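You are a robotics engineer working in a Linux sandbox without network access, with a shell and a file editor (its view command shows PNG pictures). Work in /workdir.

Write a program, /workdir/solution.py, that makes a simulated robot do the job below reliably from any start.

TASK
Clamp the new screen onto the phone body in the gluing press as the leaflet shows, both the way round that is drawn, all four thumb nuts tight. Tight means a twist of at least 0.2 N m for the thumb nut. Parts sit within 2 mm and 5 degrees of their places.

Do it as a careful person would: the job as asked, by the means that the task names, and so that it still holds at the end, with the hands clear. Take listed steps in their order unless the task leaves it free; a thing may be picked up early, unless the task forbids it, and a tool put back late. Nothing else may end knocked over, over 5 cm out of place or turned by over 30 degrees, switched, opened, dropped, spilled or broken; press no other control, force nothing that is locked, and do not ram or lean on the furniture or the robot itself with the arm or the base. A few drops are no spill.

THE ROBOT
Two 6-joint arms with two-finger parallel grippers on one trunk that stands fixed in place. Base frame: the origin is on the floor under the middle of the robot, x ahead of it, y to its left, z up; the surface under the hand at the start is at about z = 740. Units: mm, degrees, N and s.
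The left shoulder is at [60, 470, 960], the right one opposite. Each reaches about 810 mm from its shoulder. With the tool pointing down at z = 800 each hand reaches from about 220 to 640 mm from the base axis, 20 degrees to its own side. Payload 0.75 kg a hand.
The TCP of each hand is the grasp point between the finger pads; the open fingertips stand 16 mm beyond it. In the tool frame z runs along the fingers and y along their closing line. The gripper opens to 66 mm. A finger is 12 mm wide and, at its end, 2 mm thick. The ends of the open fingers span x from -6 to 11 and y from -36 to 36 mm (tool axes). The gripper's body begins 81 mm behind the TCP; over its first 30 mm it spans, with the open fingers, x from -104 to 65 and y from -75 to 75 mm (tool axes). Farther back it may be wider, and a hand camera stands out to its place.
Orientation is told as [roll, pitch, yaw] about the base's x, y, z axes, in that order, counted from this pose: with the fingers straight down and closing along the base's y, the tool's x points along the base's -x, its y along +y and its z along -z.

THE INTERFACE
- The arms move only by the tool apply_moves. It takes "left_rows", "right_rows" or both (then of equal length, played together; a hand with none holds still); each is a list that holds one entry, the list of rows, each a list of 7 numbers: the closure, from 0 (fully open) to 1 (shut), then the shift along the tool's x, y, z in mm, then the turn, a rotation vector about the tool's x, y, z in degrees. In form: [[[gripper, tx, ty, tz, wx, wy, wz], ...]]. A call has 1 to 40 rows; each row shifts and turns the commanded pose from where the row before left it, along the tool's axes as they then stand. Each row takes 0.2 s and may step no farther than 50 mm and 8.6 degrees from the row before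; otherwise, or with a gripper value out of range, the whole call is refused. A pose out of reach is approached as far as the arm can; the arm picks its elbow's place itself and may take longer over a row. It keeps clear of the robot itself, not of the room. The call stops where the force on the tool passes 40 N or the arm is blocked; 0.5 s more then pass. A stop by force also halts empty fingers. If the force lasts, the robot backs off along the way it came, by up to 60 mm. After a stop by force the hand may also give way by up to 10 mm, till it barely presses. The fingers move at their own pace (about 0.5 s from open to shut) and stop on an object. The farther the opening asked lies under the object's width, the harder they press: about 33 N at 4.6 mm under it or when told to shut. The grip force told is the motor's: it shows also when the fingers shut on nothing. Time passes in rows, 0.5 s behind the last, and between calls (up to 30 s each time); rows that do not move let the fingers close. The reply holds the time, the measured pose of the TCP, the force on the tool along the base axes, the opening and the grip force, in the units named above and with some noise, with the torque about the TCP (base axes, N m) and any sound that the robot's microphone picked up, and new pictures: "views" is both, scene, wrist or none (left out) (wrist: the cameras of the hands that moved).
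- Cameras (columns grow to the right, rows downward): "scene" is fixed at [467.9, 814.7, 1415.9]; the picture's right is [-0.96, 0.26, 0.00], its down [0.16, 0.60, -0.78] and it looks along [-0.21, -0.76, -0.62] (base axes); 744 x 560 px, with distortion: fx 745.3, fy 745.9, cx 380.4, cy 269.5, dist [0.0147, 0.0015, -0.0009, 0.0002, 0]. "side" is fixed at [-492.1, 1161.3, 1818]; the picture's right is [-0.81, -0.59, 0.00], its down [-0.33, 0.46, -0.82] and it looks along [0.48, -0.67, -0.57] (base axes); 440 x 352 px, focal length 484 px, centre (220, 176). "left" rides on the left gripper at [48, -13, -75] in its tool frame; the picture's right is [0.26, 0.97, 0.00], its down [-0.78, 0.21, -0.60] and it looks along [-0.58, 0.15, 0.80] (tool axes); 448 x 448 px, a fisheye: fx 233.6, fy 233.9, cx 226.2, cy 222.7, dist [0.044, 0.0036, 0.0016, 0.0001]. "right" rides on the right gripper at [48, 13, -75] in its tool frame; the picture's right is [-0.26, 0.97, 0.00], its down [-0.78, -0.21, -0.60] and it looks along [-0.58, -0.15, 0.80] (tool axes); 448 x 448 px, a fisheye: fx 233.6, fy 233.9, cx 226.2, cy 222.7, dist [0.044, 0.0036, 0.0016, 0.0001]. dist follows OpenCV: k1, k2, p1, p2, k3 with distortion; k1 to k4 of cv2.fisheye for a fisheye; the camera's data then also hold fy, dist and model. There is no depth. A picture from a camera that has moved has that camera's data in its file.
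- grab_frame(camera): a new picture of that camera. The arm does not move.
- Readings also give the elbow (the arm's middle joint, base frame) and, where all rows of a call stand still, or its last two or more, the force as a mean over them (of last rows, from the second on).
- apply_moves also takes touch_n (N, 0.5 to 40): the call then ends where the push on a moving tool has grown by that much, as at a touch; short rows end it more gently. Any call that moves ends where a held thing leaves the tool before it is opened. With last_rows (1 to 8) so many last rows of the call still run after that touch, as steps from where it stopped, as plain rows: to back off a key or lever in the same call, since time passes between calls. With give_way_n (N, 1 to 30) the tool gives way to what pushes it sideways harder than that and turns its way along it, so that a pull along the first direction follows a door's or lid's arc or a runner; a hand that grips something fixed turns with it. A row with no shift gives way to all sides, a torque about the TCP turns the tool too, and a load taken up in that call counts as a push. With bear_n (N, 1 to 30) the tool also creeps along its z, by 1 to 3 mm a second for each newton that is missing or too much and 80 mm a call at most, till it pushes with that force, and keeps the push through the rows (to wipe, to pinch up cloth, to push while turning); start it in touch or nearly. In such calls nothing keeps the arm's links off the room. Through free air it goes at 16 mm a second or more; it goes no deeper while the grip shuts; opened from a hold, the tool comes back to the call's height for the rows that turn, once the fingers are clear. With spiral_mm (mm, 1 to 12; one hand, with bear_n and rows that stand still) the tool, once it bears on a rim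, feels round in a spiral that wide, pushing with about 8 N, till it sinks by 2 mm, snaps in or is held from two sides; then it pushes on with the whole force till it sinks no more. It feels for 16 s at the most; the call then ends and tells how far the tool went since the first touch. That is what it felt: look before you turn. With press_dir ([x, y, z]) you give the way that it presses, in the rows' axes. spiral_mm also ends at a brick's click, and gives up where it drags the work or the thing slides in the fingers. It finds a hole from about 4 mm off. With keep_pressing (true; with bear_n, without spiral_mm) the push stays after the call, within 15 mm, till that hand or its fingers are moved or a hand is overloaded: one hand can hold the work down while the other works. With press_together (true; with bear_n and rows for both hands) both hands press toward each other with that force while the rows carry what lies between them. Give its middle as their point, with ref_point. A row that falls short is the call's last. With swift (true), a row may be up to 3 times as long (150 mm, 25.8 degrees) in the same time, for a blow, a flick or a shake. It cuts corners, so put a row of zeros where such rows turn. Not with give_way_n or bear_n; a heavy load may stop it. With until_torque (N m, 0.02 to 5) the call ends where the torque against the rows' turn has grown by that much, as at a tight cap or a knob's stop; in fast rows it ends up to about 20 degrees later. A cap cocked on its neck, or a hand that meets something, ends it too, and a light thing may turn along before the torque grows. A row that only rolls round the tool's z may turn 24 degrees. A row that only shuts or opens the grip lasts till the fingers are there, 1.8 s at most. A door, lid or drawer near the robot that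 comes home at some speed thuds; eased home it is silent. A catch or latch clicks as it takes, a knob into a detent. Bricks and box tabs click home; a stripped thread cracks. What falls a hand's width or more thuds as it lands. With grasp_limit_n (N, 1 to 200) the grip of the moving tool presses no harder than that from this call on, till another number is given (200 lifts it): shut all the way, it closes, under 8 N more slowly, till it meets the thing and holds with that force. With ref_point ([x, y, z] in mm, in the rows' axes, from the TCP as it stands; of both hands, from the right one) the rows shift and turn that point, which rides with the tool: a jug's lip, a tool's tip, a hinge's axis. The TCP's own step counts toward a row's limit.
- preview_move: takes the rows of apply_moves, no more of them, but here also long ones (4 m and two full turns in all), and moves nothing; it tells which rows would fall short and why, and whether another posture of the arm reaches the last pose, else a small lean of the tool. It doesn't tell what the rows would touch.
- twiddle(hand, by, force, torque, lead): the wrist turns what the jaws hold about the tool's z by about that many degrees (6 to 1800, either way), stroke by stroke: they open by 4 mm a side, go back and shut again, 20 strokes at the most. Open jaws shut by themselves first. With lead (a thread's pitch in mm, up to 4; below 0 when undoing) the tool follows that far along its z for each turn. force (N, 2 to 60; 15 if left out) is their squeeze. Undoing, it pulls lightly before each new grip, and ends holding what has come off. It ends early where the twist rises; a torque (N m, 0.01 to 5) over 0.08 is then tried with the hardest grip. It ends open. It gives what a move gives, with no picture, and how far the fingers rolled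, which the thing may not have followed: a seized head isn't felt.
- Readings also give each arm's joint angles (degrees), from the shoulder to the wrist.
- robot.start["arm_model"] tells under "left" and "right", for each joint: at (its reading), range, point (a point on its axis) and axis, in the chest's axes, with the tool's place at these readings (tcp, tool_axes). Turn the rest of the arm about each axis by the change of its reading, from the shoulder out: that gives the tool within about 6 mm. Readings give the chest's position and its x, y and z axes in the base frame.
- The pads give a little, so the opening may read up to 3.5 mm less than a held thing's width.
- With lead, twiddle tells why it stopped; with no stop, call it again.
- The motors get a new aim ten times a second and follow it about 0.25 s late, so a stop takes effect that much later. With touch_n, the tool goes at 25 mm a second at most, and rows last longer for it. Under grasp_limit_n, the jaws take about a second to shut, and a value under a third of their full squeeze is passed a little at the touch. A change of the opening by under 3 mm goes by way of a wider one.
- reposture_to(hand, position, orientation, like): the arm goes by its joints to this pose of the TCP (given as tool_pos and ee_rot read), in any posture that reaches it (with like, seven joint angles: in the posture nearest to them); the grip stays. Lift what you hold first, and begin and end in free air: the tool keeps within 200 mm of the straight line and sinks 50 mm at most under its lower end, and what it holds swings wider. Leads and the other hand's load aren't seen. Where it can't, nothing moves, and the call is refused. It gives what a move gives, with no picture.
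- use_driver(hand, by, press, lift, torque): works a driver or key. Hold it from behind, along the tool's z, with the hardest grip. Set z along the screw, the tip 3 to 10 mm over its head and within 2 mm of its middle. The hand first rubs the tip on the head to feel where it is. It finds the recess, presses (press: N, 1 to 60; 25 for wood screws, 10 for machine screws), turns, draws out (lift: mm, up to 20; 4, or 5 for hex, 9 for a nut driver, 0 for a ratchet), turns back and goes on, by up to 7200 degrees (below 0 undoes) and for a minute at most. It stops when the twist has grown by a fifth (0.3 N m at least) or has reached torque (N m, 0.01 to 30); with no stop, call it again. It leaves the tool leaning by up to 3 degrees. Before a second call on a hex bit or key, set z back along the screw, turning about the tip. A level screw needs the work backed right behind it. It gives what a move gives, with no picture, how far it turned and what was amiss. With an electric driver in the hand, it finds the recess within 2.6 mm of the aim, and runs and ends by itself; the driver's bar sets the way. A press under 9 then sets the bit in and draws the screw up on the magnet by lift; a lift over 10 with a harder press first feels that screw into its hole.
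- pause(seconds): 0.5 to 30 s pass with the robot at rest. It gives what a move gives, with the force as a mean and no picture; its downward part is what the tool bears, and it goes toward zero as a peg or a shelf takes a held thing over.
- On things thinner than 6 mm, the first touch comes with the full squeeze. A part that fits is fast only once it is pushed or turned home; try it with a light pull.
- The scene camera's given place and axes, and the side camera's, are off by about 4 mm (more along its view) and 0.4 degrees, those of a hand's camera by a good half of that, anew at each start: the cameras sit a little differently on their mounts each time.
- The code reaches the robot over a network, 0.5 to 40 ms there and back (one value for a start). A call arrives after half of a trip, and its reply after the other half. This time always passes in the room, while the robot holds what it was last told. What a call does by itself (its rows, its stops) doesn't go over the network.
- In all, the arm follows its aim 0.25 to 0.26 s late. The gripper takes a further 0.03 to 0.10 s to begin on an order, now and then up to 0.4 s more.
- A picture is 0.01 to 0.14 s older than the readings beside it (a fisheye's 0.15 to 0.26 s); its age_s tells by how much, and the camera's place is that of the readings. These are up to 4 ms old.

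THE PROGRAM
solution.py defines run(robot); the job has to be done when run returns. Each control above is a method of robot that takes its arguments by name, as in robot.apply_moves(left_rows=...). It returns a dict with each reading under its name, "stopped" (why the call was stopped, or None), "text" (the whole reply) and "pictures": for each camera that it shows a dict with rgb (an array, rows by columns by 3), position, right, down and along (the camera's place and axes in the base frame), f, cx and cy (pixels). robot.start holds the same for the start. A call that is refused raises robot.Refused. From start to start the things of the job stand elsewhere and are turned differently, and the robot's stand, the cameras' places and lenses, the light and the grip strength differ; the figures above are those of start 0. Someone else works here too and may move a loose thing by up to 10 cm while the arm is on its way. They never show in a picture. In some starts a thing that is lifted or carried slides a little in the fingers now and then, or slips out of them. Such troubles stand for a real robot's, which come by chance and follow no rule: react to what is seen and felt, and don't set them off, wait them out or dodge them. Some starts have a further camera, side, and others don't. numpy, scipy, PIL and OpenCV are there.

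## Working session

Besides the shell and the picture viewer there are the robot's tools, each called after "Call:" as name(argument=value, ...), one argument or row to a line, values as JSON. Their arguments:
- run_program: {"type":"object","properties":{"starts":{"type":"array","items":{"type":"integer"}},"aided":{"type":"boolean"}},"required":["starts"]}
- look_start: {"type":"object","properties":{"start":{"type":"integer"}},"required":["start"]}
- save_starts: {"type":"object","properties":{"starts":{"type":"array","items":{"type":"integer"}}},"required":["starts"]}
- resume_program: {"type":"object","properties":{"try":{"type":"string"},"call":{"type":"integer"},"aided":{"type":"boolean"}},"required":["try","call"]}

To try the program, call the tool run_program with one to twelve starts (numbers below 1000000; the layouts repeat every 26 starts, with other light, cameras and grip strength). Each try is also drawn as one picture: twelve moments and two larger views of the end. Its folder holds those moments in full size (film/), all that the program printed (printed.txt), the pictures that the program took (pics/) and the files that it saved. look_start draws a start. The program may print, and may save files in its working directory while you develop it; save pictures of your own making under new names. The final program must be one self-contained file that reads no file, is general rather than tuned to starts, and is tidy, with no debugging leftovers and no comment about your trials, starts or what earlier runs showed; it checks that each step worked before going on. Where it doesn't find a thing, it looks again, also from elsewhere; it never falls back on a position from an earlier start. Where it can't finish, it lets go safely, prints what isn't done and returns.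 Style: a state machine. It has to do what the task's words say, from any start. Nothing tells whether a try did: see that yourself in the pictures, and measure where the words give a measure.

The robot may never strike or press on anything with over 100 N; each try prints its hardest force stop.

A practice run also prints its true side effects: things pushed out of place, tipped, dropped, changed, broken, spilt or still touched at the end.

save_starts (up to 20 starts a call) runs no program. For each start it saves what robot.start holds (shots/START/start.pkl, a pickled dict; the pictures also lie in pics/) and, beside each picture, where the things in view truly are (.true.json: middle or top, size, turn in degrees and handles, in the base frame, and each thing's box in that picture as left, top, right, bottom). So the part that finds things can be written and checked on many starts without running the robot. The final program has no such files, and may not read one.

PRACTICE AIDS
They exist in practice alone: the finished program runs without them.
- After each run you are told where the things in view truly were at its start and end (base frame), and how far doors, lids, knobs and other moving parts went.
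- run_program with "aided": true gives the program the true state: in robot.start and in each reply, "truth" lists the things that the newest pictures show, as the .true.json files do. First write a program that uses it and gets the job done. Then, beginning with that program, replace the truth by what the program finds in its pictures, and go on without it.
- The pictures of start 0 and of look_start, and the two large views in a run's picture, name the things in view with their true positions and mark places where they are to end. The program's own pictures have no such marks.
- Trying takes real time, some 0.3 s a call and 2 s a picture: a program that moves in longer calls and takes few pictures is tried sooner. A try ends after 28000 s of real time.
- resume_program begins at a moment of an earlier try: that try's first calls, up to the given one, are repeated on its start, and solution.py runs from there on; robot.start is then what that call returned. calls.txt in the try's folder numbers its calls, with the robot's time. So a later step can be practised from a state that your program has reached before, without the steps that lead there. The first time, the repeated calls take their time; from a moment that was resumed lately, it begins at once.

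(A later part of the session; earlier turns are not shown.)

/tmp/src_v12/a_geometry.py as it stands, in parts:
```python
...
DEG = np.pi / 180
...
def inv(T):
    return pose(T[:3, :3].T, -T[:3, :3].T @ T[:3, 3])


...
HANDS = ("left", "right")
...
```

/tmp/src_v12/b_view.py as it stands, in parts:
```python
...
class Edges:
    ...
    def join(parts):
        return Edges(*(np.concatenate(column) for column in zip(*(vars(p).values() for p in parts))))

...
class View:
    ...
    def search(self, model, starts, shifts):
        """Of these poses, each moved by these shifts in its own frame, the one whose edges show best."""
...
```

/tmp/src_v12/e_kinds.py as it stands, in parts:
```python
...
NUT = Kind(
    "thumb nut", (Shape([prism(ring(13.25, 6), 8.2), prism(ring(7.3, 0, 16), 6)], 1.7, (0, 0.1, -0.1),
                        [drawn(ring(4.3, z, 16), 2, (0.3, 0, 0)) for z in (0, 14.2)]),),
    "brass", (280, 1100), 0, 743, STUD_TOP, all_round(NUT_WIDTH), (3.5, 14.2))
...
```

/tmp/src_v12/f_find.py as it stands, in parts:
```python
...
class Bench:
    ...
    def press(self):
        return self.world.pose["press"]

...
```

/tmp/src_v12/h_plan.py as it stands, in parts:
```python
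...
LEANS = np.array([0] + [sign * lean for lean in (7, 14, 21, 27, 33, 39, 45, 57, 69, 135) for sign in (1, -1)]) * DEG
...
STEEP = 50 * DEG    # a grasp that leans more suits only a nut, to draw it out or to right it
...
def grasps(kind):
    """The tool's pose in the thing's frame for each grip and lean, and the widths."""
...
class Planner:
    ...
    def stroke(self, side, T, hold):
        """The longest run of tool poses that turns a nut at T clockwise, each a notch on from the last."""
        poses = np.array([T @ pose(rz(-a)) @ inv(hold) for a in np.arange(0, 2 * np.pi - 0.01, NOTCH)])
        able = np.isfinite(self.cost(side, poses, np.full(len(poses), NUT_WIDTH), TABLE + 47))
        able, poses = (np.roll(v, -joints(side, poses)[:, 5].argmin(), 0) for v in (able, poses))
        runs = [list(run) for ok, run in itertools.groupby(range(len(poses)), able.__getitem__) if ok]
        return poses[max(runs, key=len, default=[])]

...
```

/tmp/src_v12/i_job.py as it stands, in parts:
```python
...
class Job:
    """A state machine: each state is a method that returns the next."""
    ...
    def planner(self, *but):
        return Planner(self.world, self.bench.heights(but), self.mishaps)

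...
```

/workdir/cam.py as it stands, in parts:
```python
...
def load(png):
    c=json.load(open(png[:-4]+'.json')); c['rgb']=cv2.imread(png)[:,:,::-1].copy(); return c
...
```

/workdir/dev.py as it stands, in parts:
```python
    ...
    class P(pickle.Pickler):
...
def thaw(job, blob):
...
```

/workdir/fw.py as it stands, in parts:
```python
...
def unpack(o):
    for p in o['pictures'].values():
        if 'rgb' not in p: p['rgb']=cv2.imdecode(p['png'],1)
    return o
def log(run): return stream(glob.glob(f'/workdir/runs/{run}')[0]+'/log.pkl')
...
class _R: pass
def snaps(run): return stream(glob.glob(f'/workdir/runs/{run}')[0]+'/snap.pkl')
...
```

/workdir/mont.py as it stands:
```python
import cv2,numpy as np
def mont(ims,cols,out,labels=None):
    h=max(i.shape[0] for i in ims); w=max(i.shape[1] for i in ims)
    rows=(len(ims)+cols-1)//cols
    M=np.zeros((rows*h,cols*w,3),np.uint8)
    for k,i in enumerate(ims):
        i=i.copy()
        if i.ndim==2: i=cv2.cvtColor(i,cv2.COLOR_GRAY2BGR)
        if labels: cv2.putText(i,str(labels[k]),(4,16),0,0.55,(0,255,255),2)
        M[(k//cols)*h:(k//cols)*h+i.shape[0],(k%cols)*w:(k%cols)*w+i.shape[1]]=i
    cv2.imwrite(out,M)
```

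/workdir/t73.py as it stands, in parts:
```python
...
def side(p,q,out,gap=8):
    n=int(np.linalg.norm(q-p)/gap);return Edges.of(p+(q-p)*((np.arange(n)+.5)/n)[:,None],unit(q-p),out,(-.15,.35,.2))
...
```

```bash
cd /workdir && cat > t147.py <<'E'
exec(open('fw.py').read())
for r,ns in (('030_start163',(990,1577,2102)),('030_start161',(0,)),('030_start170',(0,)),('030_start153',(0,))):
    S=[s for s in snaps(r) if s[1]=='tighten']
    with open(f'runs/{r}/log.pkl','rb') as f: L0=unpack(pickle.load(f))
    for n in ns:
        s=[s for s in S if s[0]>=n][0];rr=_R();rr.start=L0;J=Job(rr);thaw(J,s[2]);P=J.planner(J.nut);T=J.bench.press@J.nut.pose
        holds=[inv(g) for g in grasps(NUT)[0][:(np.abs(LEANS)<STEEP).sum()]]
        print(r[4:],s[0],T[:2,3].round(),' '.join('%s%d:%d'%(side[0],a/DEG,len(st)) for side in HANDS for a,h in zip(LEANS,holds) for st in [P.stroke(side,T,h)] if len(st)>1))
E
python t147.py; python - <<'E'
import re
cur=[];out=[]
for l in open('/workdir/runs/030_start163/notes.txt'):
    if 'STATE' in l:
        if cur and a: out.append((n0,hd,g,cur))
        cur=[];a=False;n0=l.split()[0]
    m=re.search(r'stroke of (\d+) (\w+) lean (\d+) \[\s*92.\s+34.3',l)
    if m: a=True;hd=m.group(2)[0]+m.group(3)
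    if ' grip ' in l: g=re.sub(' +',' ',l[l.index('['):].strip())
    m=re.search(r' tighten (\S+) (\S+) .* (\S+)$',l)
    if m: cur.append((float(m.group(1)),float(m.group(2)),float(m.group(3))))
for n,hd,g,c in out[:14]:
    import numpy as np;c=np.array(c);print(n,hd,g,' '.join('%3d'%(100*c[(c[:,0]>=a)&(c[:,0]<a+10),1].max()) for a in range(0,80,10) if ((c[:,0]>=a)&(c[:,0]<a+10)).any()),'| open',c[0,2],'->',c[c[:,0]<45][-1,2])
E
```

```text
start163 990 [547.  33.] l21:4 l-21:10 l27:6 l-27:14 l33:7 l-33:15 l39:8 l-39:16 l45:7 l-45:7 r33:3 r-33:7 r39:4 r-39:10 r45:5 r-45:11
start163 1577 [550.  31.] l21:4 l-21:10 l27:5 l-27:12 l33:6 l-33:14 l39:7 l-39:16 l45:7 l-45:7 r33:3 r-33:7 r39:4 r-39:9 r45:5 r-45:11
start163 2102 [561.  25.] l-21:3 l27:5 l-27:10 l33:6 l-33:13 l39:7 l-39:14 l45:7 l-45:15 r33:2 r-33:5 r39:4 r-39:9 r45:5 r-45:10
start161 1014 [548. -31.] l33:3 l-33:7 l39:4 l-39:10 l45:5 l-45:11 r21:4 r-21:10 r27:5 r-27:13 r33:7 r-33:15 r39:8 r-39:16 r45:7 r-45:7
start170 1090 [579. -83.] r21:5 r-21:12 r27:7 r-27:15 r33:7 r-33:16 r39:8 r-39:17 r45:7 r-45:7
start153 805 [508.  26.] l14:5 l-14:13 l21:7 l-21:16 l27:7 l-27:17 l33:9 l-33:18 l39:9 l-39:19 l45:8 l-45:8 r21:2 r-21:4 r27:4 r-27:10 r33:6 r-33:12 r39:6 r-39:14 r45:7 r-45:14
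990 l27 [ 0.54 0.57 13.05]  25  20  23  15  24  18  11   3 | open 24.6 -> 24.0
1138 l27 [ 0.75 -0.04 11.36]  28  23  12   8  20  20  20   9 | open 24.3 -> 24.4
1250 l27 [ 1.24 -0.79 15.25]  31  24  16   4  25  26  22  21 | open 24.3 -> 24.6
1322 l27 [ 0.98 1.11 11.92]  15  28  24  20  21  14  14  19 | open 25.6 -> 24.7
1394 l27 [ 0.27 0.99 12.65]   6  22  21  19  14  24  -6  -3 | open 25.7 -> 23.1
1469 l27 [ 0.27 1. 11.9 ]  10  19  18  15  12  21  -8  -3 | open 25.8 -> 22.5
1521 l27 [-0.46 0.57 11.87]   6  19  21  20  11  16  24  -2 | open 25.9 -> 24.3
1577 l21 [-2.65 1.34 7.93]  33  33 | open 24.0 -> 24.0
1602 l27 [-0.55 1.8 12.07]  10  12  20   8  24  10  -5 -11 | open 25.1 -> 21.9
1642 l27 [ 2.02 1.57 11.47]   3  30  20  15   4  13  18  21 | open 25.6 -> 25.8
1702 l27 [-0.38 1.45 11.82]   6  21  24  23  19  23  -4   0 | open 25.6 -> 23.6
1750 l27 [-0.1 0.95 12.54]   5  22  25  18  15  27  25  -2 | open 25.6 -> 24.4
1813 l27 [-0.65 1.4 12.78]   4  25  19  16  13  17  -8  -3 | open 25.6 -> 23.8
1861 l27 [-0.97 2.1 13.51]   9  21  21  19  11  12  -9  -4 | open 26.1 -> 22.8
```

```bash
cd /workdir && cat > t148.py <<'E'
import re,glob,numpy as np
R=[]
for f in sorted(glob.glob('runs/02[5689]_*/notes.txt')+glob.glob('runs/030_*/notes.txt')):
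    cur=None;seen=set()
    for l in open(f):
        if 'STATE' in l:
            if cur and cur['t']:
                t=np.array(cur['t']);firm=(t>.27).sum()+2*(t>.35).sum()>=5
                R.append((cur['lean'],cur['z'],cur['a'],firm,cur['nut'] in seen,'163' in f,cur['side']=='left',t.max()))
                if firm: seen.add(cur['nut'])
            cur=dict(t=[]) if 'STATE tighten' in l else None
        elif cur is not None:
            m=re.search(r'stroke of (\d+) (\w+) lean (\d+) (.*)',l)
            if m: cur.update(lean=int(m.group(3)),nut=m.group(4),side=m.group(2))
            m=re.search(r' grip \S+ \[(.*)\]',l)
            if m: cur['z']=float(m.group(1).split()[2])
            m=re.search(r' tighten (\S+) (\S+)',l)
            if m: cur['t'].append(float(m.group(2)));cur['a']=float(m.group(1))
R=np.array(R,float);print(len(R))
S=R[(R[:,4]==1)&(R[:,5]==0)]
for lo,hi in ((0,8),(8,22),(22,50)):
    for a,b in ((0,8),(8,10),(10,12),(12,14),(14,25)):
        k=(S[:,0]>=lo)&(S[:,0]<hi)&(S[:,1]>=a)&(S[:,1]<b)
        if k.any(): print('lean',lo,hi,'depth',a,b,'n',k.sum(),'firm %.2f'%S[k,3].mean(),'angle med %.0f p80 %.0f'%(np.median(S[k,2]),np.percentile(S[k,2],80)),'max %.2f'%np.median(S[k,7]))
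print('fails:',[(int(r[0]),round(r[1]),int(r[2]),'L' if r[6] else 'R',r[7]) for r in R[(R[:,3]==0)&(R[:,5]==0)].tolist() if r[7]>.15])
E
python t148.py
```

```text
452
lean 0 8 depth 0 8 n 3 firm 1.00 angle med 4 p80 5 max 0.40
lean 0 8 depth 8 10 n 28 firm 0.86 angle med 15 p80 28 max 0.37
lean 0 8 depth 10 12 n 91 firm 0.79 angle med 6 p80 23 max 0.37
lean 0 8 depth 12 14 n 11 firm 1.00 angle med 13 p80 23 max 0.37
lean 0 8 depth 14 25 n 7 firm 0.86 angle med 15 p80 27 max 0.36
lean 8 22 depth 10 12 n 6 firm 1.00 angle med 18 p80 21 max 0.39
lean 8 22 depth 12 14 n 9 firm 0.89 angle med 9 p80 39 max 0.36
lean 8 22 depth 14 25 n 1 firm 1.00 angle med 3 p80 3 max 0.36
lean 22 50 depth 10 12 n 1 firm 1.00 angle med 38 p80 38 max 0.41
fails: [(0, 11, 2, 'L', 0.36), (14, 12, 24, 'R', 0.33), (0, 11, 43, 'L', 0.35), (0, 13, 10, 'R', 0.33), (0, 10, 8, 'L', 0.33), (0, 11, 5, 'R', 0.35), (0, 11, 4, 'L', 0.37), (0, 10, 16, 'L', 0.35), (27, 13, 59, 'R', 0.3), (27, 13, 5, 'R', 0.32), (0, 9, 8, 'L', 0.33), (0, 11, 14, 'R', 0.31), (0, 11, 3, 'L', 0.4), (14, 11, 3, 'L', 0.35), (0, 12, 4, 'L', 0.35), (0, 11, 30, 'L', 0.32), (21, 12, 20, 'L', 0.35), (0, 10, 11, 'L', 0.31), (14, 10, 14, 'R', 0.32), (21, 12, 27, 'R', 0.35), (7, 11, 10, 'R', 0.33), (0, 13, 38, 'R', 0.35), (7, 10, 9, 'R', 0.32), (0, 10, 41, 'R', 0.35), (0, 10, 21, 'L', 0.35), (14, 13, 44, 'R', 0.3), (7, 10, 37, 'L', 0.33), (27, 13, 21, 'R', 0.33), (21, 12, 20, 'L', 0.34), (27, 12, 24, 'R', 0.35), (21, 13, 20, 'L', 0.35), (7, 12, 11, 'R', 0.39), (0, 12, 7, 'L', 0.31), (0, 10, 13, 'R', 0.33), (0, 10, 38, 'L', 0.33), (0, 11, 46, 'L', 0.33), (0, 8, 8, 'L', 0.35), (0, 11, 9, 'L', 0.35), (0, 11, 37, 'L', 0.29), (0, 9, 4, 'L', 0.35), (14, 12, 7, 'L', 0.34), (0, 11, 13, 'R', 0.34), (0, 12, 20, 'L', 0.32), (0, 11, 10, 'L', 0.29), (0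, 11, 27, 'L', 0.35), (0, 13, 21, 'L', 0.35), (0, 12, 3, 'L', 0.36), (21, 12, 107, 'R', 0.29), (0, 11, 6, 'L', 0.32), (0, 11, 44, 'R', 0.31), (21, 12, 31, 'R', 0.31), (0, 17, 15, 'L', 0.16), (0, 10, 20, 'R', 0.35), (0, 11, 29, 'L', 0.35), (7, 12, 30, 'R', 0.35), (0, 10, 6, 'L', 0.31), (7, 10, 43, 'L', 0.35), (0, 11, 2, 'L', 0.35), (0, 11, 11, 'L', 0.35), (0, 11, 2, 'R', 0.35), (0, 9, 9, 'L', 0.35), (21, 14, 25, 'R', 0.36), (0, 9, 6, 'R', 0.35), (0, 10, 15, 'L', 0.34), (0, 17, 20, 'L', 0.37), (14, 12, 10, 'L', 0.34), (0, 11, 30, 'L', 0.35), (0, 11, 33, 'L', 0.33), (0, 11, 26, 'L', 0.35), (14, 12, 28, 'L', 0.35), (0, 11, 3, 'L', 0.35), (0, 10, 31, 'L', 0.35), (0, 10, 29, 'L', 0.32), (0, 10, 5, 'L', 0.35), (0, 11, 8, 'L', 0.35), (0, 10, 18, 'L', 0.35), (0, 10, 9, 'L', 0.35), (27, 11, 13, 'R', 0.34), (0, 16, 23, 'L', 0.32), (7, 13, 41, 'R', 0.34), (0, 12, 23, 'L', 0.36), (0, 12, 22, 'L', 0.35), (0, 11, 2, 'L', 0.35), (0, 12, 16, 'L', 0.33), (21, 11, 44, 'L', 0.34), (21, 13, 4, 'L', 0.35), (0, 12, 4, 'R', 0.35)]
```

```bash
cd /workdir; ls; wc -l src/*; cat build.sh; grep -n "def " src/i_job.py
```

```text
build.sh
cam.py
dev.py
e1.py
e2.py
e3.py
e4.py
e5.py
e6.py
exp.py
exp_body.py
exp_ik.py
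exp_nut.py
exp_shove.py
exp_topple.py
fit5.pkl
fit6.pkl
fw.py
lib
mkres.py
mont.py
p1.py
p2.py
pics
plot.py
replay.py
res.py
runs
seg.py
shots
show.py
show2.py
solution.py
src
st.py
start0
subs.py
t1.py
t10.py
t100.py
t101.py
t102.py
t103.py
t104.py
t105.py
t106.py
t107.py
t108.py
t109.py
t11.py
t110.py
t111.py
t112.py
t113.py
t114.py
t115.py
t116.py
t117.py
t118.py
t119.py
t12.py
t120.py
t121.py
t122.py
t123.py
t124.py
t125.py
t126.py
t127.py
t128.py
t129.py
t13.py
t130.py
t131.py
t132.py
t133.py
t134.py
t135.py
t136.py
t137.py
t138.py
t139.py
t14.py
t140.py
t141.py
t142.py
t143.py
t144.py
t145.py
t146.py
t147.py
t148.py
t15.py
t16.py
t17.py
t18.py
t19.py
t2.py
t20.py
t21.py
t22.py
t23.py
t24.py
t25.py
t26.py
t27.py
t28.py
t29.py
t3.py
t30.py
t31.py
t32.py
t33.py
t34.py
t35.py
t36.py
t37.py
t38.py
t39.py
t4.py
t40.py
t41.py
t42.py
t43.py
t44.py
t45.py
t46.py
t47.py
t48.py
t49.py
t5.py
t50.py
t51.py
t52.py
t53.py
t54.py
t55.py
t56.py
t57.py
t58.py
t59.py
t6.py
t60.py
t61.py
t62.py
t63.py
t64.py
t65.py
t66.py
t67.py
t68.py
t69.py
t7.py
t70.py
t71.py
t72.py
t73.py
t74.py
t75.py
t76.py
t77.py
t78.py
t79.py
t8.py
t80.py
t81.py
t82.py
t83.py
t84.py
t85.py
t86.py
t87.py
t88.py
t89.py
t9.py
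t90.py
t91.py
t92.py
t93.py
t94.py
t95.py
t96.py
t97.py
t98.py
t99.py
v
w17.pkl
z.py
   201 src/a_geometry.py
   206 src/b_view.py
    93 src/c_shapes.py
    93 src/d_world.py
   174 src/e_kinds.py
   315 src/f_find.py
   218 src/g_arm.py
   154 src/h_plan.py
   761 src/i_job.py
  2215 total
#!/bin/bash
# build.sh [experiment files]: dev build; build.sh final: strips dev lines
cd /workdir
if [ "$1" = final ]; then cat src/[a-z]_*.py | grep -v '# DEV' > solution.py
else (cat src/[a-z]_*.py; echo; echo "_ALL_STEPS = STEPS"; [ -n "$1" ] && cat "$@"; cat dev.py) > solution.py; fi
python -m pyflakes solution.py 2>/dev/null; python -c "import ast;ast.parse(open('solution.py').read())"
27:    def __init__(self, robot):
37:    def run(self):
55:    def open_places(self):
58:    def planner(self, *but):
61:    def travel(self, goal, look=False):
74:    def look_from(self, stand):
84:    def use(self, side):
94:    def see(self):
97:    def see_press(self, view, placing=None, strays=(0, 4)):
116:    def jolt(self, by=1.5):
120:    def gripping(self, width):
123:    def clamped(self, lying):
128:    def overhang(self):
133:    def righted(self):
139:    def rolled(self):
143:    def see_hold(self):
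170:    def begin(self):
176:    def survey(self):
198:    def shortlist(self):
206:    def vacate(self, thing):
211:    def spots(self, kind):
221:    def best_plan(self, first=None, at_hand=None):
239:        def carry_of(i, j):
254:    def choose(self):
273:    def draw_press(self):
301:    def approach(self):
333:    def grasp(self):
373:    def come_round(self, goal, too_deep=2):
383:    def lay_down(self):
413:    def let_go(self, width, look=False):
420:    def insert(self):
455:    def sink(self, goal, seat):
475:    def washer_on(self):
482:    def catch_thread(self, start, wobble):
508:    def release(self):
513:    def seating(self, place, heights=None):
533:    def accept(self, place, off):
543:    def check(self):
562:    def tamp(self, place):
576:    def straddle(self):
591:    def nut_height(self, heights, otherwise):
595:    def grip_nut(self, squeeze, height):
605:    def screw(self):
644:    def tighten(self):
668:    def seek(self):
680:    def inspect(self):
697:    def shove(self):
719:    def seek_press(self):
729:    def recover(self):
750:    def come_clear(self, height):
755:    def finish(self):
760:def run(robot):
```

```bash
cd /workdir; cat src/i_job.py | sed -n 1,420p
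```

```text
# ---------------------------------------------------------------- the job

@dataclass
class Plan:
    """One carry: a thing, the arm and grasp for it, and a place in the press or a spot to take it anew from."""
    cost: float
    thing: Thing
    side: str
    grasp: np.ndarray
    width: float
    place: Thing = None
    spot: np.ndarray = None


class Job:
    """A state machine: each state is a method that returns the next."""
    PARK = {"left": hand_at(280, 380, 960), "right": hand_at(280, -380, 960)}
    RELAY_COST = 6.0                # the cost of setting a thing down to take it anew
    CHANGE_COST = 2.5               # the cost of leaving a thing to the other arm after a close look
    FAR_OUT = 5.0                   # the cost of setting the plate in, beyond which the press is drawn nearer
    CAUGHT = 9.0                    # the force (N) with which a nut on its thread holds the hand down
    PATIENCE = 16                   # setbacks in a row before giving up
    SNUG, TIGHT, AIMED = 0.1, 0.27, 0.35    # twists of a nut (N m): run down, tight with a margin, and aimed for

    def __init__(self, robot):
        self.world = World()
        self.bench = Bench(self.world)
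        self.arms = {side: Arm(robot, side, self.world) for side in HANDS}
        self.arm = self.plan = self.hold = self.lost = self.nut = self.stopped_in = None
        self.parked, self.mishaps, self.shelves = set(), {side: [] for side in HANDS}, []
        self.snug, self.tried, self.tight = [], [], []
        self.press_known = self.press_sought = self.press_drawn = self.hold_clear = False
        self.surveys = self.setbacks = 0

    def run(self):
        state = self.begin
        while state:
            snapshot(self, state)  # DEV
            try:
                state = state()
            except Trouble as trouble:
                note("TROUBLE", trouble, show=True)  # DEV
                self.setbacks += 1
                self.stopped_in = self.stopped_in if state == self.recover else state
                state = self.recover if self.setbacks < self.PATIENCE + 4 else None
        for step in STEPS:
            left = [place for place in step if place not in (self.tight if place.kind is NUT else self.bench.placed)]
            if left:
                print(f"Not done: {len(left)} x {left[0].kind.name}")

    # ------------------------------------------------------------ helpers

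    def open_places(self):
        return next((left for step in STEPS for left in [[p for p in step if p not in self.bench.placed]] if left), [])

    def planner(self, *but):
        return Planner(self.world, self.bench.heights(but), self.mishaps)

    def travel(self, goal, look=False):
        """Go to a pose over everything that is in the way; a load from far back goes round the leaflet, not over it."""
        arm, via = self.arm, []
        points = hand_points(max(arm.opening, WIDE * (1 - arm.closure)))
        if self.hold is not None:
            points = np.vstack([points, carry(self.hold, wireframe(self.plan.thing.kind.pieces, 10))])
            (x, y), (x0, y0) = arm.tool[:2, 3], self.bench.press[:2, 3]
            if x > x0 + 60 and abs(y - y0) > 150 and apart(arm.tool, goal) > 100:
                via = [(x0, y)]
        self.parked.discard(arm.side)
        arm.move(*self.planner().route(arm.side, arm.tool, within_reach(arm.side, goal, REACH + 3), points, via), look=look)
        arm.get_in_step()

    def look_from(self, stand):
        """Go to a stand, drawn up and back as far as what is under it needs, and look for the press."""
        if self.hold is None:
            self.arm.closure = 0.0
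        stands = np.array([within_reach(self.arm.side, shifted(stand, (-2 * k, 0, 5 * k)), REACH) for k in range(30)])
        room = clearance(self.planner().roomy, stands, hand_points(WIDE))
        self.travel(stands[np.minimum(room, 15).argmax()], look=True)
        view = self.see() if self.hold is None else self.see_hold()
        return view, self.see_press(view, strays=(0, 4, 12))

    def use(self, side):
        """Work with this arm from now on; the other keeps out of its way."""
        for other in HANDS:
            if other != side and other not in self.parked:
                self.arm = self.arms[other]
                self.arm.closure = 0.0
                self.travel(self.PARK[other])
                self.parked.add(other)
        self.arm = self.arms.get(side, self.arm)

    def see(self):
        return self.bench.see(self.arm.view())

    def see_press(self, view, placing=None, strays=(0, 4)):
        """Take in where the press stands; placing is a place whose part was just put in."""
        bench, share = self.bench, 0.0
        if self.press_known:
            placed = list(bench.placed.values())
            if placing and placing.kind is PLATE:
                placed.append(placing)
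            glass = next((t.pose for t in placed if t.kind is PLATE), None)
            if self.hold is not None and self.plan.thing.kind is PLATE:
                glass = inv(bench.press) @ self.arm.tool @ self.hold
            eye = inv(self.world.expect(view, "press")[0])[:3, 3]
            share = bench.follow(view, "press", assembly(placed, glass, eye), strays)
        for find in bench.find(view, PRESS)[:1] if share < 0.6 else ():
            if find.fit.share > 0.7 and find.fit.count > 110 and (not share or apart(find.thing.pose, bench.press) > 6):
                bench.adopt(view, "press", find)
                self.press_known = True
                return True
        return share > 0

    def jolt(self, by=1.5):
        """The press stands loose, so any touch may shift it."""
        self.world.doubt("press", spread(by, by, 0, 0, 0, by / 2))

    def gripping(self, width):
        return abs(self.arm.opening - width + 1) < 4.5

    def clamped(self, lying):
        """A thing's pose in the tool's frame once the fingers have centred it from where it lay."""
        off = motion_of(lying @ self.plan.grasp)
        return motion(off * (1, 0, 1, 0.5, 1, 0)) @ inv(self.plan.grasp)

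    def overhang(self):
        """How far the fingertips stand below the held thing's underside."""
        tips = np.vstack(fingers(self.arm.opening))
        return -carry(inv(self.hold), tips)[:, 2].min()

    def righted(self):
        """A hold for setting the thing down as near to upright as the hand can lean."""
        pitch = np.arctan2(self.hold[0, 2], -self.hold[2, 2])
        hold = pose(ry(pitch - np.clip(pitch, -39 * DEG, 39 * DEG)) @ self.hold[:3, :3], self.hold[:3, 3])
        return hold @ pose(p=carry(inv(hold) @ self.hold, self.plan.thing.kind.corners)[:, 2].min() * UP)

    def rolled(self):
        """Whether a held washer sits so askew between the fingers that a push would tip it out."""
        return self.plan.thing.kind is WASHER and abs(self.hold[1, 2]) > np.sin(6.5 * DEG)

    def see_hold(self):
        """Take in how the thing sits in the fingers, where it may have slid; gives the view without it."""
        view = self.see()
        kind, back = self.plan.thing.kind, inv(self.world.mount[self.arm.side])
        if not self.gripping(self.plan.width):
            raise Trouble(f"the {kind.name} is not in the fingers")
        view.either_way = kind is WASHER
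        model, roll = (washer_in_shade, 12) if kind is WASHER else (kind, 1)
        X0, A = back @ self.hold, adjoint(inv(self.hold) @ pose(p=TIP))
        swung = lambda a, b: X0 @ motion(A @ (0, 0, 0, a * DEG, b * DEG, 0))
        fit = view.fit(model, X0, A @ spread(2, 0.5, 1.5, roll / 2, 3, 0.7) @ A.T,
                       view.search(model, [X0], lattice(4.5, 1.5, (-3, 0, 3))), (4, 3, 2, 2))
        if fit.share < 0.7:
            pitches = np.arange(-30, 31, 6) if kind.small else np.arange(-18, 19, 2)
            starts = [swung(a, b) for a in (range(-24, 25, 12) if kind is WASHER else (0,)) for b in pitches]
            slid = view.fit(model, X0, A @ spread(5, 0.5, 3, roll / 2, 10, 0.7) @ A.T,
                            view.search(model, starts, lattice(7.5, 1.5, (-3, 0, 3))), (4, 3, 2, 2))
            fit = slid if slid.share > fit.share + 0.1 else fit
        trace(view, "hold", kind, fit, motion_of(inv(X0) @ fit.X))  # DEV
        self.hold_clear = fit.share > 0.6
        if fit.share > 0.45:
            self.hold = inv(back) @ fit.X
        view.either_way = False
        return view.without(back @ self.hold, kind.patch if kind is PLATE else kind.pieces)

    # ------------------------------------------------------------ finding and choosing

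    def begin(self):
        for side, arm in self.arms.items():
            self.bench.calibrated[side] = self.world.calibrate(arm.view())
            arm.get_in_step()
        return self.survey

    def survey(self):
        """Look over the table with both hands' cameras, from other places each time."""
        bench = self.bench
        self.surveys += 1
        if self.surveys > 3:
            return self.finish
        dx, dy = ((0, 0), (30, 50), (-30, -50))[self.surveys - 1]
        bench.loose = []
        for side, stands in (("left", ((-70, 0, 12), (-200, 0, 0), (-130, 190, 5), (-50, 190, 15))),
                             ("right", ((-70, -70, 15), (-140, -220, 5), (-30, -270, 20)))):
            self.use(side)
            for x, y, lean in stands:
                x0, y0 = bench.press[:2, 3] if self.press_known else (480, 60)
                view, _ = self.look_from(hand_at(max(x0 + x + dx, 240), y0 + y + dy, 915, lean))
                bench.chart(view, bench.press[:2, 3] if self.press_known else (x0, y0))
                bench.gather(view, PARTS)
                if bench.placed:
                    bench.gather(view, [self.open_places()[0].kind], RAISED[1:])
        self.shortlist()
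        note("loose", [(t.kind.name[-5:], t.pose[:3, 3].round().tolist(), round(float(t.merit), 1)) for t in bench.loose])  # DEV
        return self.choose if self.press_known else self.survey

    def shortlist(self):
        """Keep the likeliest finds of each kind, no more than are still wanted."""
        bench, mishaps = self.bench, sum(self.mishaps.values(), [])
        wanted = [place.kind for step in STEPS for place in step if place not in bench.placed]
        doubt = lambda t: 0.6 * bench.overlaps(t) + 0.2 * sum(apart(T, t.pose) < 25 for T in mishaps) - t.merit
        bench.loose = [thing for kind in PARTS
                       for thing in sorted((t for t in bench.loose if t.kind is kind), key=doubt)[:wanted.count(kind)]]

    def vacate(self, thing):
        """Note where the plate or a pad has rested, since other things may be set down there."""
        if thing.kind is PLATE or thing.kind is PAD and not thing.fallen and not self.bench.on_press(thing):
            self.shelves.append((thing.kind, thing.pose))

    def spots(self, kind):
        """Where a thing may be set down to be taken anew: on the plate or where it lay, or on a free stand."""
        if not kind.small:
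            return [T @ A for shelf, T in self.shelves if shelf is PAD and kind is not PLATE for A in PAD.alike()]
        beds = [t.pose @ pose(p=(0, 0, 8)) for t in self.bench.loose if t.kind is PLATE]
        beds += [T for shelf, T in self.shelves if shelf is PLATE]
        turns = np.arange(12 if kind.period else 1) * 30 * DEG
        spots = [T @ pose(rz(a), (x, 0, 0)) for T in beds[:1] for x in (-72, 72) for a in turns]
        return [T for T in spots if all(apart(T, t.pose) > 45 for t in self.bench.loose if t.kind.small)]

    def best_plan(self, first=None, at_hand=None):
        """Share out the step's things among its places; gives the carry of first, or else the cheapest.

        Things that have fallen or lie in the press come before others.  The arm at hand, if any, is preferred.
        """
        places = self.open_places()
        kind = places[0].kind
        poses, widths = grasps(kind)
        steep = -poses[:, 2, 2] < np.cos(STEEP)
        things = [thing for thing in self.bench.loose if thing.kind is kind]
        urgent = [thing for thing in things if thing.fallen or self.bench.on_press(thing)]
        planner = self.planner(*urgent)
        change = [[self.CHANGE_COST * (at_hand not in (None, side))] for side in HANDS]
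        takes = [self.planner(thing).takes(kind, thing.pose) + change for thing in things]
        askew = np.repeat([grip[4] == ASKEW for grip in kind.grips], len(LEANS))
        puts = [np.where(askew, np.inf, 2 * planner.puts(kind, self.bench.press @ place.pose)) for place in places]
        spots = [(T, planner.puts(kind, T) + self.RELAY_COST, planner.takes(kind, T)) for T in self.spots(kind)]

        def carry_of(i, j):
            ways = [(takes[i] + puts[j], places[j], None)]
            ways += [(takes[i] + np.where(steep, 2 * self.RELAY_COST, down) + (up + puts[j]).min(), None, T)
                     for T, down, up in spots]
            costs, place, spot = min(ways, key=lambda way: way[0].min())
            arm, k = np.unravel_index(costs.argmin(), costs.shape)
            return Plan(min(costs.min(), NEVER), things[i], HANDS[arm], poses[k], widths[k], place, spot)

        table = [[carry_of(i, j) for j in range(len(places))] for i in range(len(things))]
        costs = [[plan.cost - 2 * NEVER * (plan.thing is first) for plan in row] for row in table]
        plan = min((table[i][j] for i, j in zip(*linear_sum_assignment(costs))),
                   key=lambda plan: (plan.thing is not first, plan.cost - 100 * (plan.thing in urgent)))
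        note("plan", kind.name, plan.thing.pose[:3, 3], plan.side, "cost %.1f lean %.0f width %.0f" % (plan.cost, lean_of(plan.grasp) / DEG, plan.width), "place" if plan.place else "spot", (plan.place.pose if plan.place else plan.spot)[:2, 3])  # DEV
        return plan

    def choose(self):
        """Pick what comes next: a nut to run down, a part to fetch, or a nut to tighten, crosswise and twice round."""
        if self.setbacks >= self.PATIENCE:
            return self.finish
        if not self.bench.placed and not self.press_drawn:
            if self.planner().puts(PLATE, self.bench.press @ STEPS[5][0].pose).min() > self.FAR_OUT:
                return self.draw_press
        places, nuts = self.open_places(), [STEPS[-1][k] for k in (0, 2, 1, 3)]
        self.nut = next((nut for nut in nuts if nut in self.bench.placed and nut not in self.snug), None)
        if self.nut:
            return self.screw
        if not places:
            self.nut = min((nut for nut in nuts if self.tight.count(nut) < 2), key=self.tried.count, default=None)
            return self.tighten if self.nut else self.finish
        if not any(thing.kind is places[0].kind for thing in self.bench.loose):
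            return self.survey
        self.plan = self.best_plan()
        return self.approach if self.plan.cost < NEVER else self.inspect

    def draw_press(self):
        """Draw the empty press a little nearer, each hand in turn by the stud on its side, so that it keeps its heading."""
        bench, self.press_drawn = self.bench, True
        poses, widths = grasps(WASHER)
        for k, side in enumerate(HANDS):
            stud = min((place.pose for place in STEPS[-2]), key=lambda T: apart(bench.press @ T, pose(p=SHOULDER[side])))
            costs = self.planner().reaches(WASHER, bench.press @ stud)[k]
            if np.isinf(costs.min()):
                continue
            self.use(side)
            arm, grasp = self.arm, stud @ poses[costs.argmin()]
            arm.closure = 1 - gape(widths[0]) / WIDE
            self.travel(shifted(bench.press @ grasp, 35 * UP), look=True)
            if not self.see_press(self.see(), strays=(0, 4, 12)):
                raise Trouble("the press is not where it was")
            self.come_round(bench.press @ grasp)
            arm.jaws(0)
            self.jolt(12)
            note("   stud", arm.opening, arm.tool[:3, 3], bench.press[:3, 3], yaw_of(bench.press) / DEG)  # DEV
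            arm.move(shifted(arm.tool, 22 * unit((SHOULDER[side] - arm.tool[:3, 3]) * (1, 1, 0))), speed=20, free=False)
            note("   drawn", arm.tool[:3, 3], arm.reply[side + "_contact_force"])  # DEV
            self.let_go(widths[0])
            self.look_from(hand_at(bench.press[0, 3] - 110, bench.press[1, 3], 915, 10))
            note("   press now", bench.press[:3, 3], yaw_of(bench.press) / DEG)  # DEV
        return self.choose

    # ------------------------------------------------------------ carrying a part

    def approach(self):
        """Look at the thing from just above, and plan anew with what is seen."""
        plan, bench = self.plan, self.bench
        thing = plan.thing
        self.use(plan.side)
        self.arm.closure = 1 - gape(plan.width + 6) / WIDE
        self.travel(shifted(thing.pose @ plan.grasp, 50 * UP), look=True)
        for place in self.open_places():
            if apart(thing.pose, bench.press @ place.pose) < 12 and not thing.misplaced and self.accept(place, self.seating(place)):
                bench.loose.remove(thing)
                return self.choose
        view = self.see()
        find = bench.locate(view, thing)
        if not find:
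            self.mishaps[plan.side].append(thing.pose @ plan.grasp)
            bench.loose.remove(thing)
            self.vacate(thing)
            self.lost = thing
            return self.seek
        bench.adopt(view, "thing", find)
        note("   found off by", self.world.pose["thing"][:3, 3] - thing.pose[:3, 3], "lean %.0f" % (lean_of(self.world.pose["thing"]) / DEG))  # DEV
        if not thing.kind.period:
            self.world.respin("thing", yaw_of(thing.pose) - yaw_of(self.world.pose["thing"]))
        thing.pose = self.world.pose["thing"]
        self.plan = self.best_plan(thing, plan.side)
        if self.plan.cost >= NEVER:
            return self.inspect
        if self.plan.side == plan.side:
            return self.grasp
        self.mishaps[plan.side].append(thing.pose @ plan.grasp)
        return self.approach

    def grasp(self):
        """Come down round the thing, close on it and lift it."""
        plan, arm, world = self.plan, self.arm, self.world
        thing, kind = plan.thing, plan.thing.kind
        goal = lambda: world.pose["thing"] @ plan.grasp
        arm.closure = 1 - gape(plan.width) / WIDE
        above = shifted(goal(), (kind.band[1] - kind.band[0] + 12) * UP)
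        if np.linalg.norm(turn_vector(above[:3, :3].T @ arm.tool[:3, :3])) > 20 * DEG:
            self.travel(above, look=True)
        else:
            arm.move(above, look=True)
        tipped = kind is WASHER and lean_of(thing.pose) > TIPPED
        if not self.bench.follow(self.see(), "thing", TIPPED_WASHER if tipped else kind):
            raise Trouble(f"the {kind.name} is not where it was")
        thing.pose = world.pose["thing"]
        stacked = not kind.small and thing.pose[2, 3] > TABLE + 25
        on_post = kind.rest < thing.pose[2, 3] < kind.rest + 12 and not tipped
        deeper = (-0.3 if on_post else 2) if kind is WASHER else -1.5 * stacked
        self.come_round(shifted(goal(), -deeper * UP), 0.8 if stacked else 2)
        lying, height = inv(arm.tool) @ thing.pose, arm.tool[2, 3]
        if kind is WASHER:
            arm.jaws(0, 6)
        arm.jaws(0, kind.squeeze)
        note("   gripped", arm.opening, motion_of(plan.grasp @ lying) / [1, 1, 1, DEG, DEG, DEG])  # DEV
        if not self.gripping(plan.width):
            raise Trouble(f"the fingers missed the {kind.name}")
        self.hold = self.clamped(lying)
        self.bench.loose.remove(thing)
        arm.rise(28, look=True)
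        if arm.tool[2, 3] < height + 8:
            self.hold = None
            raise Trouble(f"the {kind.name} does not come up")
        self.see_hold()
        self.vacate(thing)
        note("   overhang", self.overhang())  # DEV
        if plan.place and kind is WASHER and self.setbacks < 4 and (not self.hold_clear or self.overhang() > 5.5):
            self.setbacks += 1
            return self.lay_down
        return self.insert if plan.place else self.lay_down

    def come_round(self, goal, too_deep=2):
        """Bring the open fingers down to a grasp, anew if they end too deep or beside it."""
        for _ in range(4):
            self.arm.move(shifted(goal, 8 * UP), speed=60)
            self.arm.aim(goal, TIP, across=1.4, lean=2.0, yaw=2.0)
            self.arm.lower(goal, TIP, push=5)
            miss = self.arm.miss(goal, TIP)
            if miss[2] < too_deep and np.hypot(*miss[:2]) < 2.6:
                break

    def lay_down(self):
        """Set the thing on a spot or else back where it lay, level, nearly so or as it lay, to be taken anew."""
        plan, arm, kind, planner = self.plan, self.arm, self.plan.thing.kind, self.planner()
        lay = plan.thing.pose
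        level = pose(rz(yaw_of(lay)), (*lay[:2, 3], plan.thing.footing))
        spots = [(plan.spot, 0)] * (plan.spot is not None) + [(T, 10) for T in self.spots(kind) * kind.small] + [(level, 40)]
        ways = [(lay @ plan.grasp, NEVER)]
        holds = (self.hold, 0), (self.righted(), 6), (inv(lay @ plan.grasp) @ level, 15 if lay[2, 2] > 0.5 else 100)
        for (T, extra), (hold, aslant) in itertools.product(spots, holds):
            goal, cost = planner.best_hold(arm.side, kind, T, hold, plan.width)
            ways.append((goal, cost + extra + aslant))
        goal = min(ways, key=lambda way: way[1])[0]
        foot = self.hold[:3, 3]
        self.travel(shifted(goal, 22 * UP))
        arm.move(shifted(goal, 7 * UP), speed=60)
        arm.aim(goal, foot, across=2.5, lean=2.5, yaw=4)
        arm.lower(shifted(goal, -8 * UP), foot, push=5)
        note("   laid at", arm.miss(goal, foot))  # DEV
        T = arm.tool @ self.hold
        thing = Thing(kind, T if kind.perch(T) else pose(rz(yaw_of(T) * (kind.period > 0)), T[:3, 3]))
        self.setbacks += int(T[2, 2] < np.cos(20 * DEG))
        self.let_go(plan.width)
        self.bench.loose.append(thing)
        if self.setbacks >= self.PATIENCE:
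            return self.finish
        if self.setbacks > 4 * (self.surveys + 1):
            return self.survey
        self.plan = self.best_plan(thing)
        return self.approach if self.plan.cost < NEVER else self.choose

    def let_go(self, width, look=False):
        arm = self.arm
        arm.relax()
        self.hold = None
        arm.jaws(gape(width))
        arm.rise(35, look=look)

    def insert(self):
```

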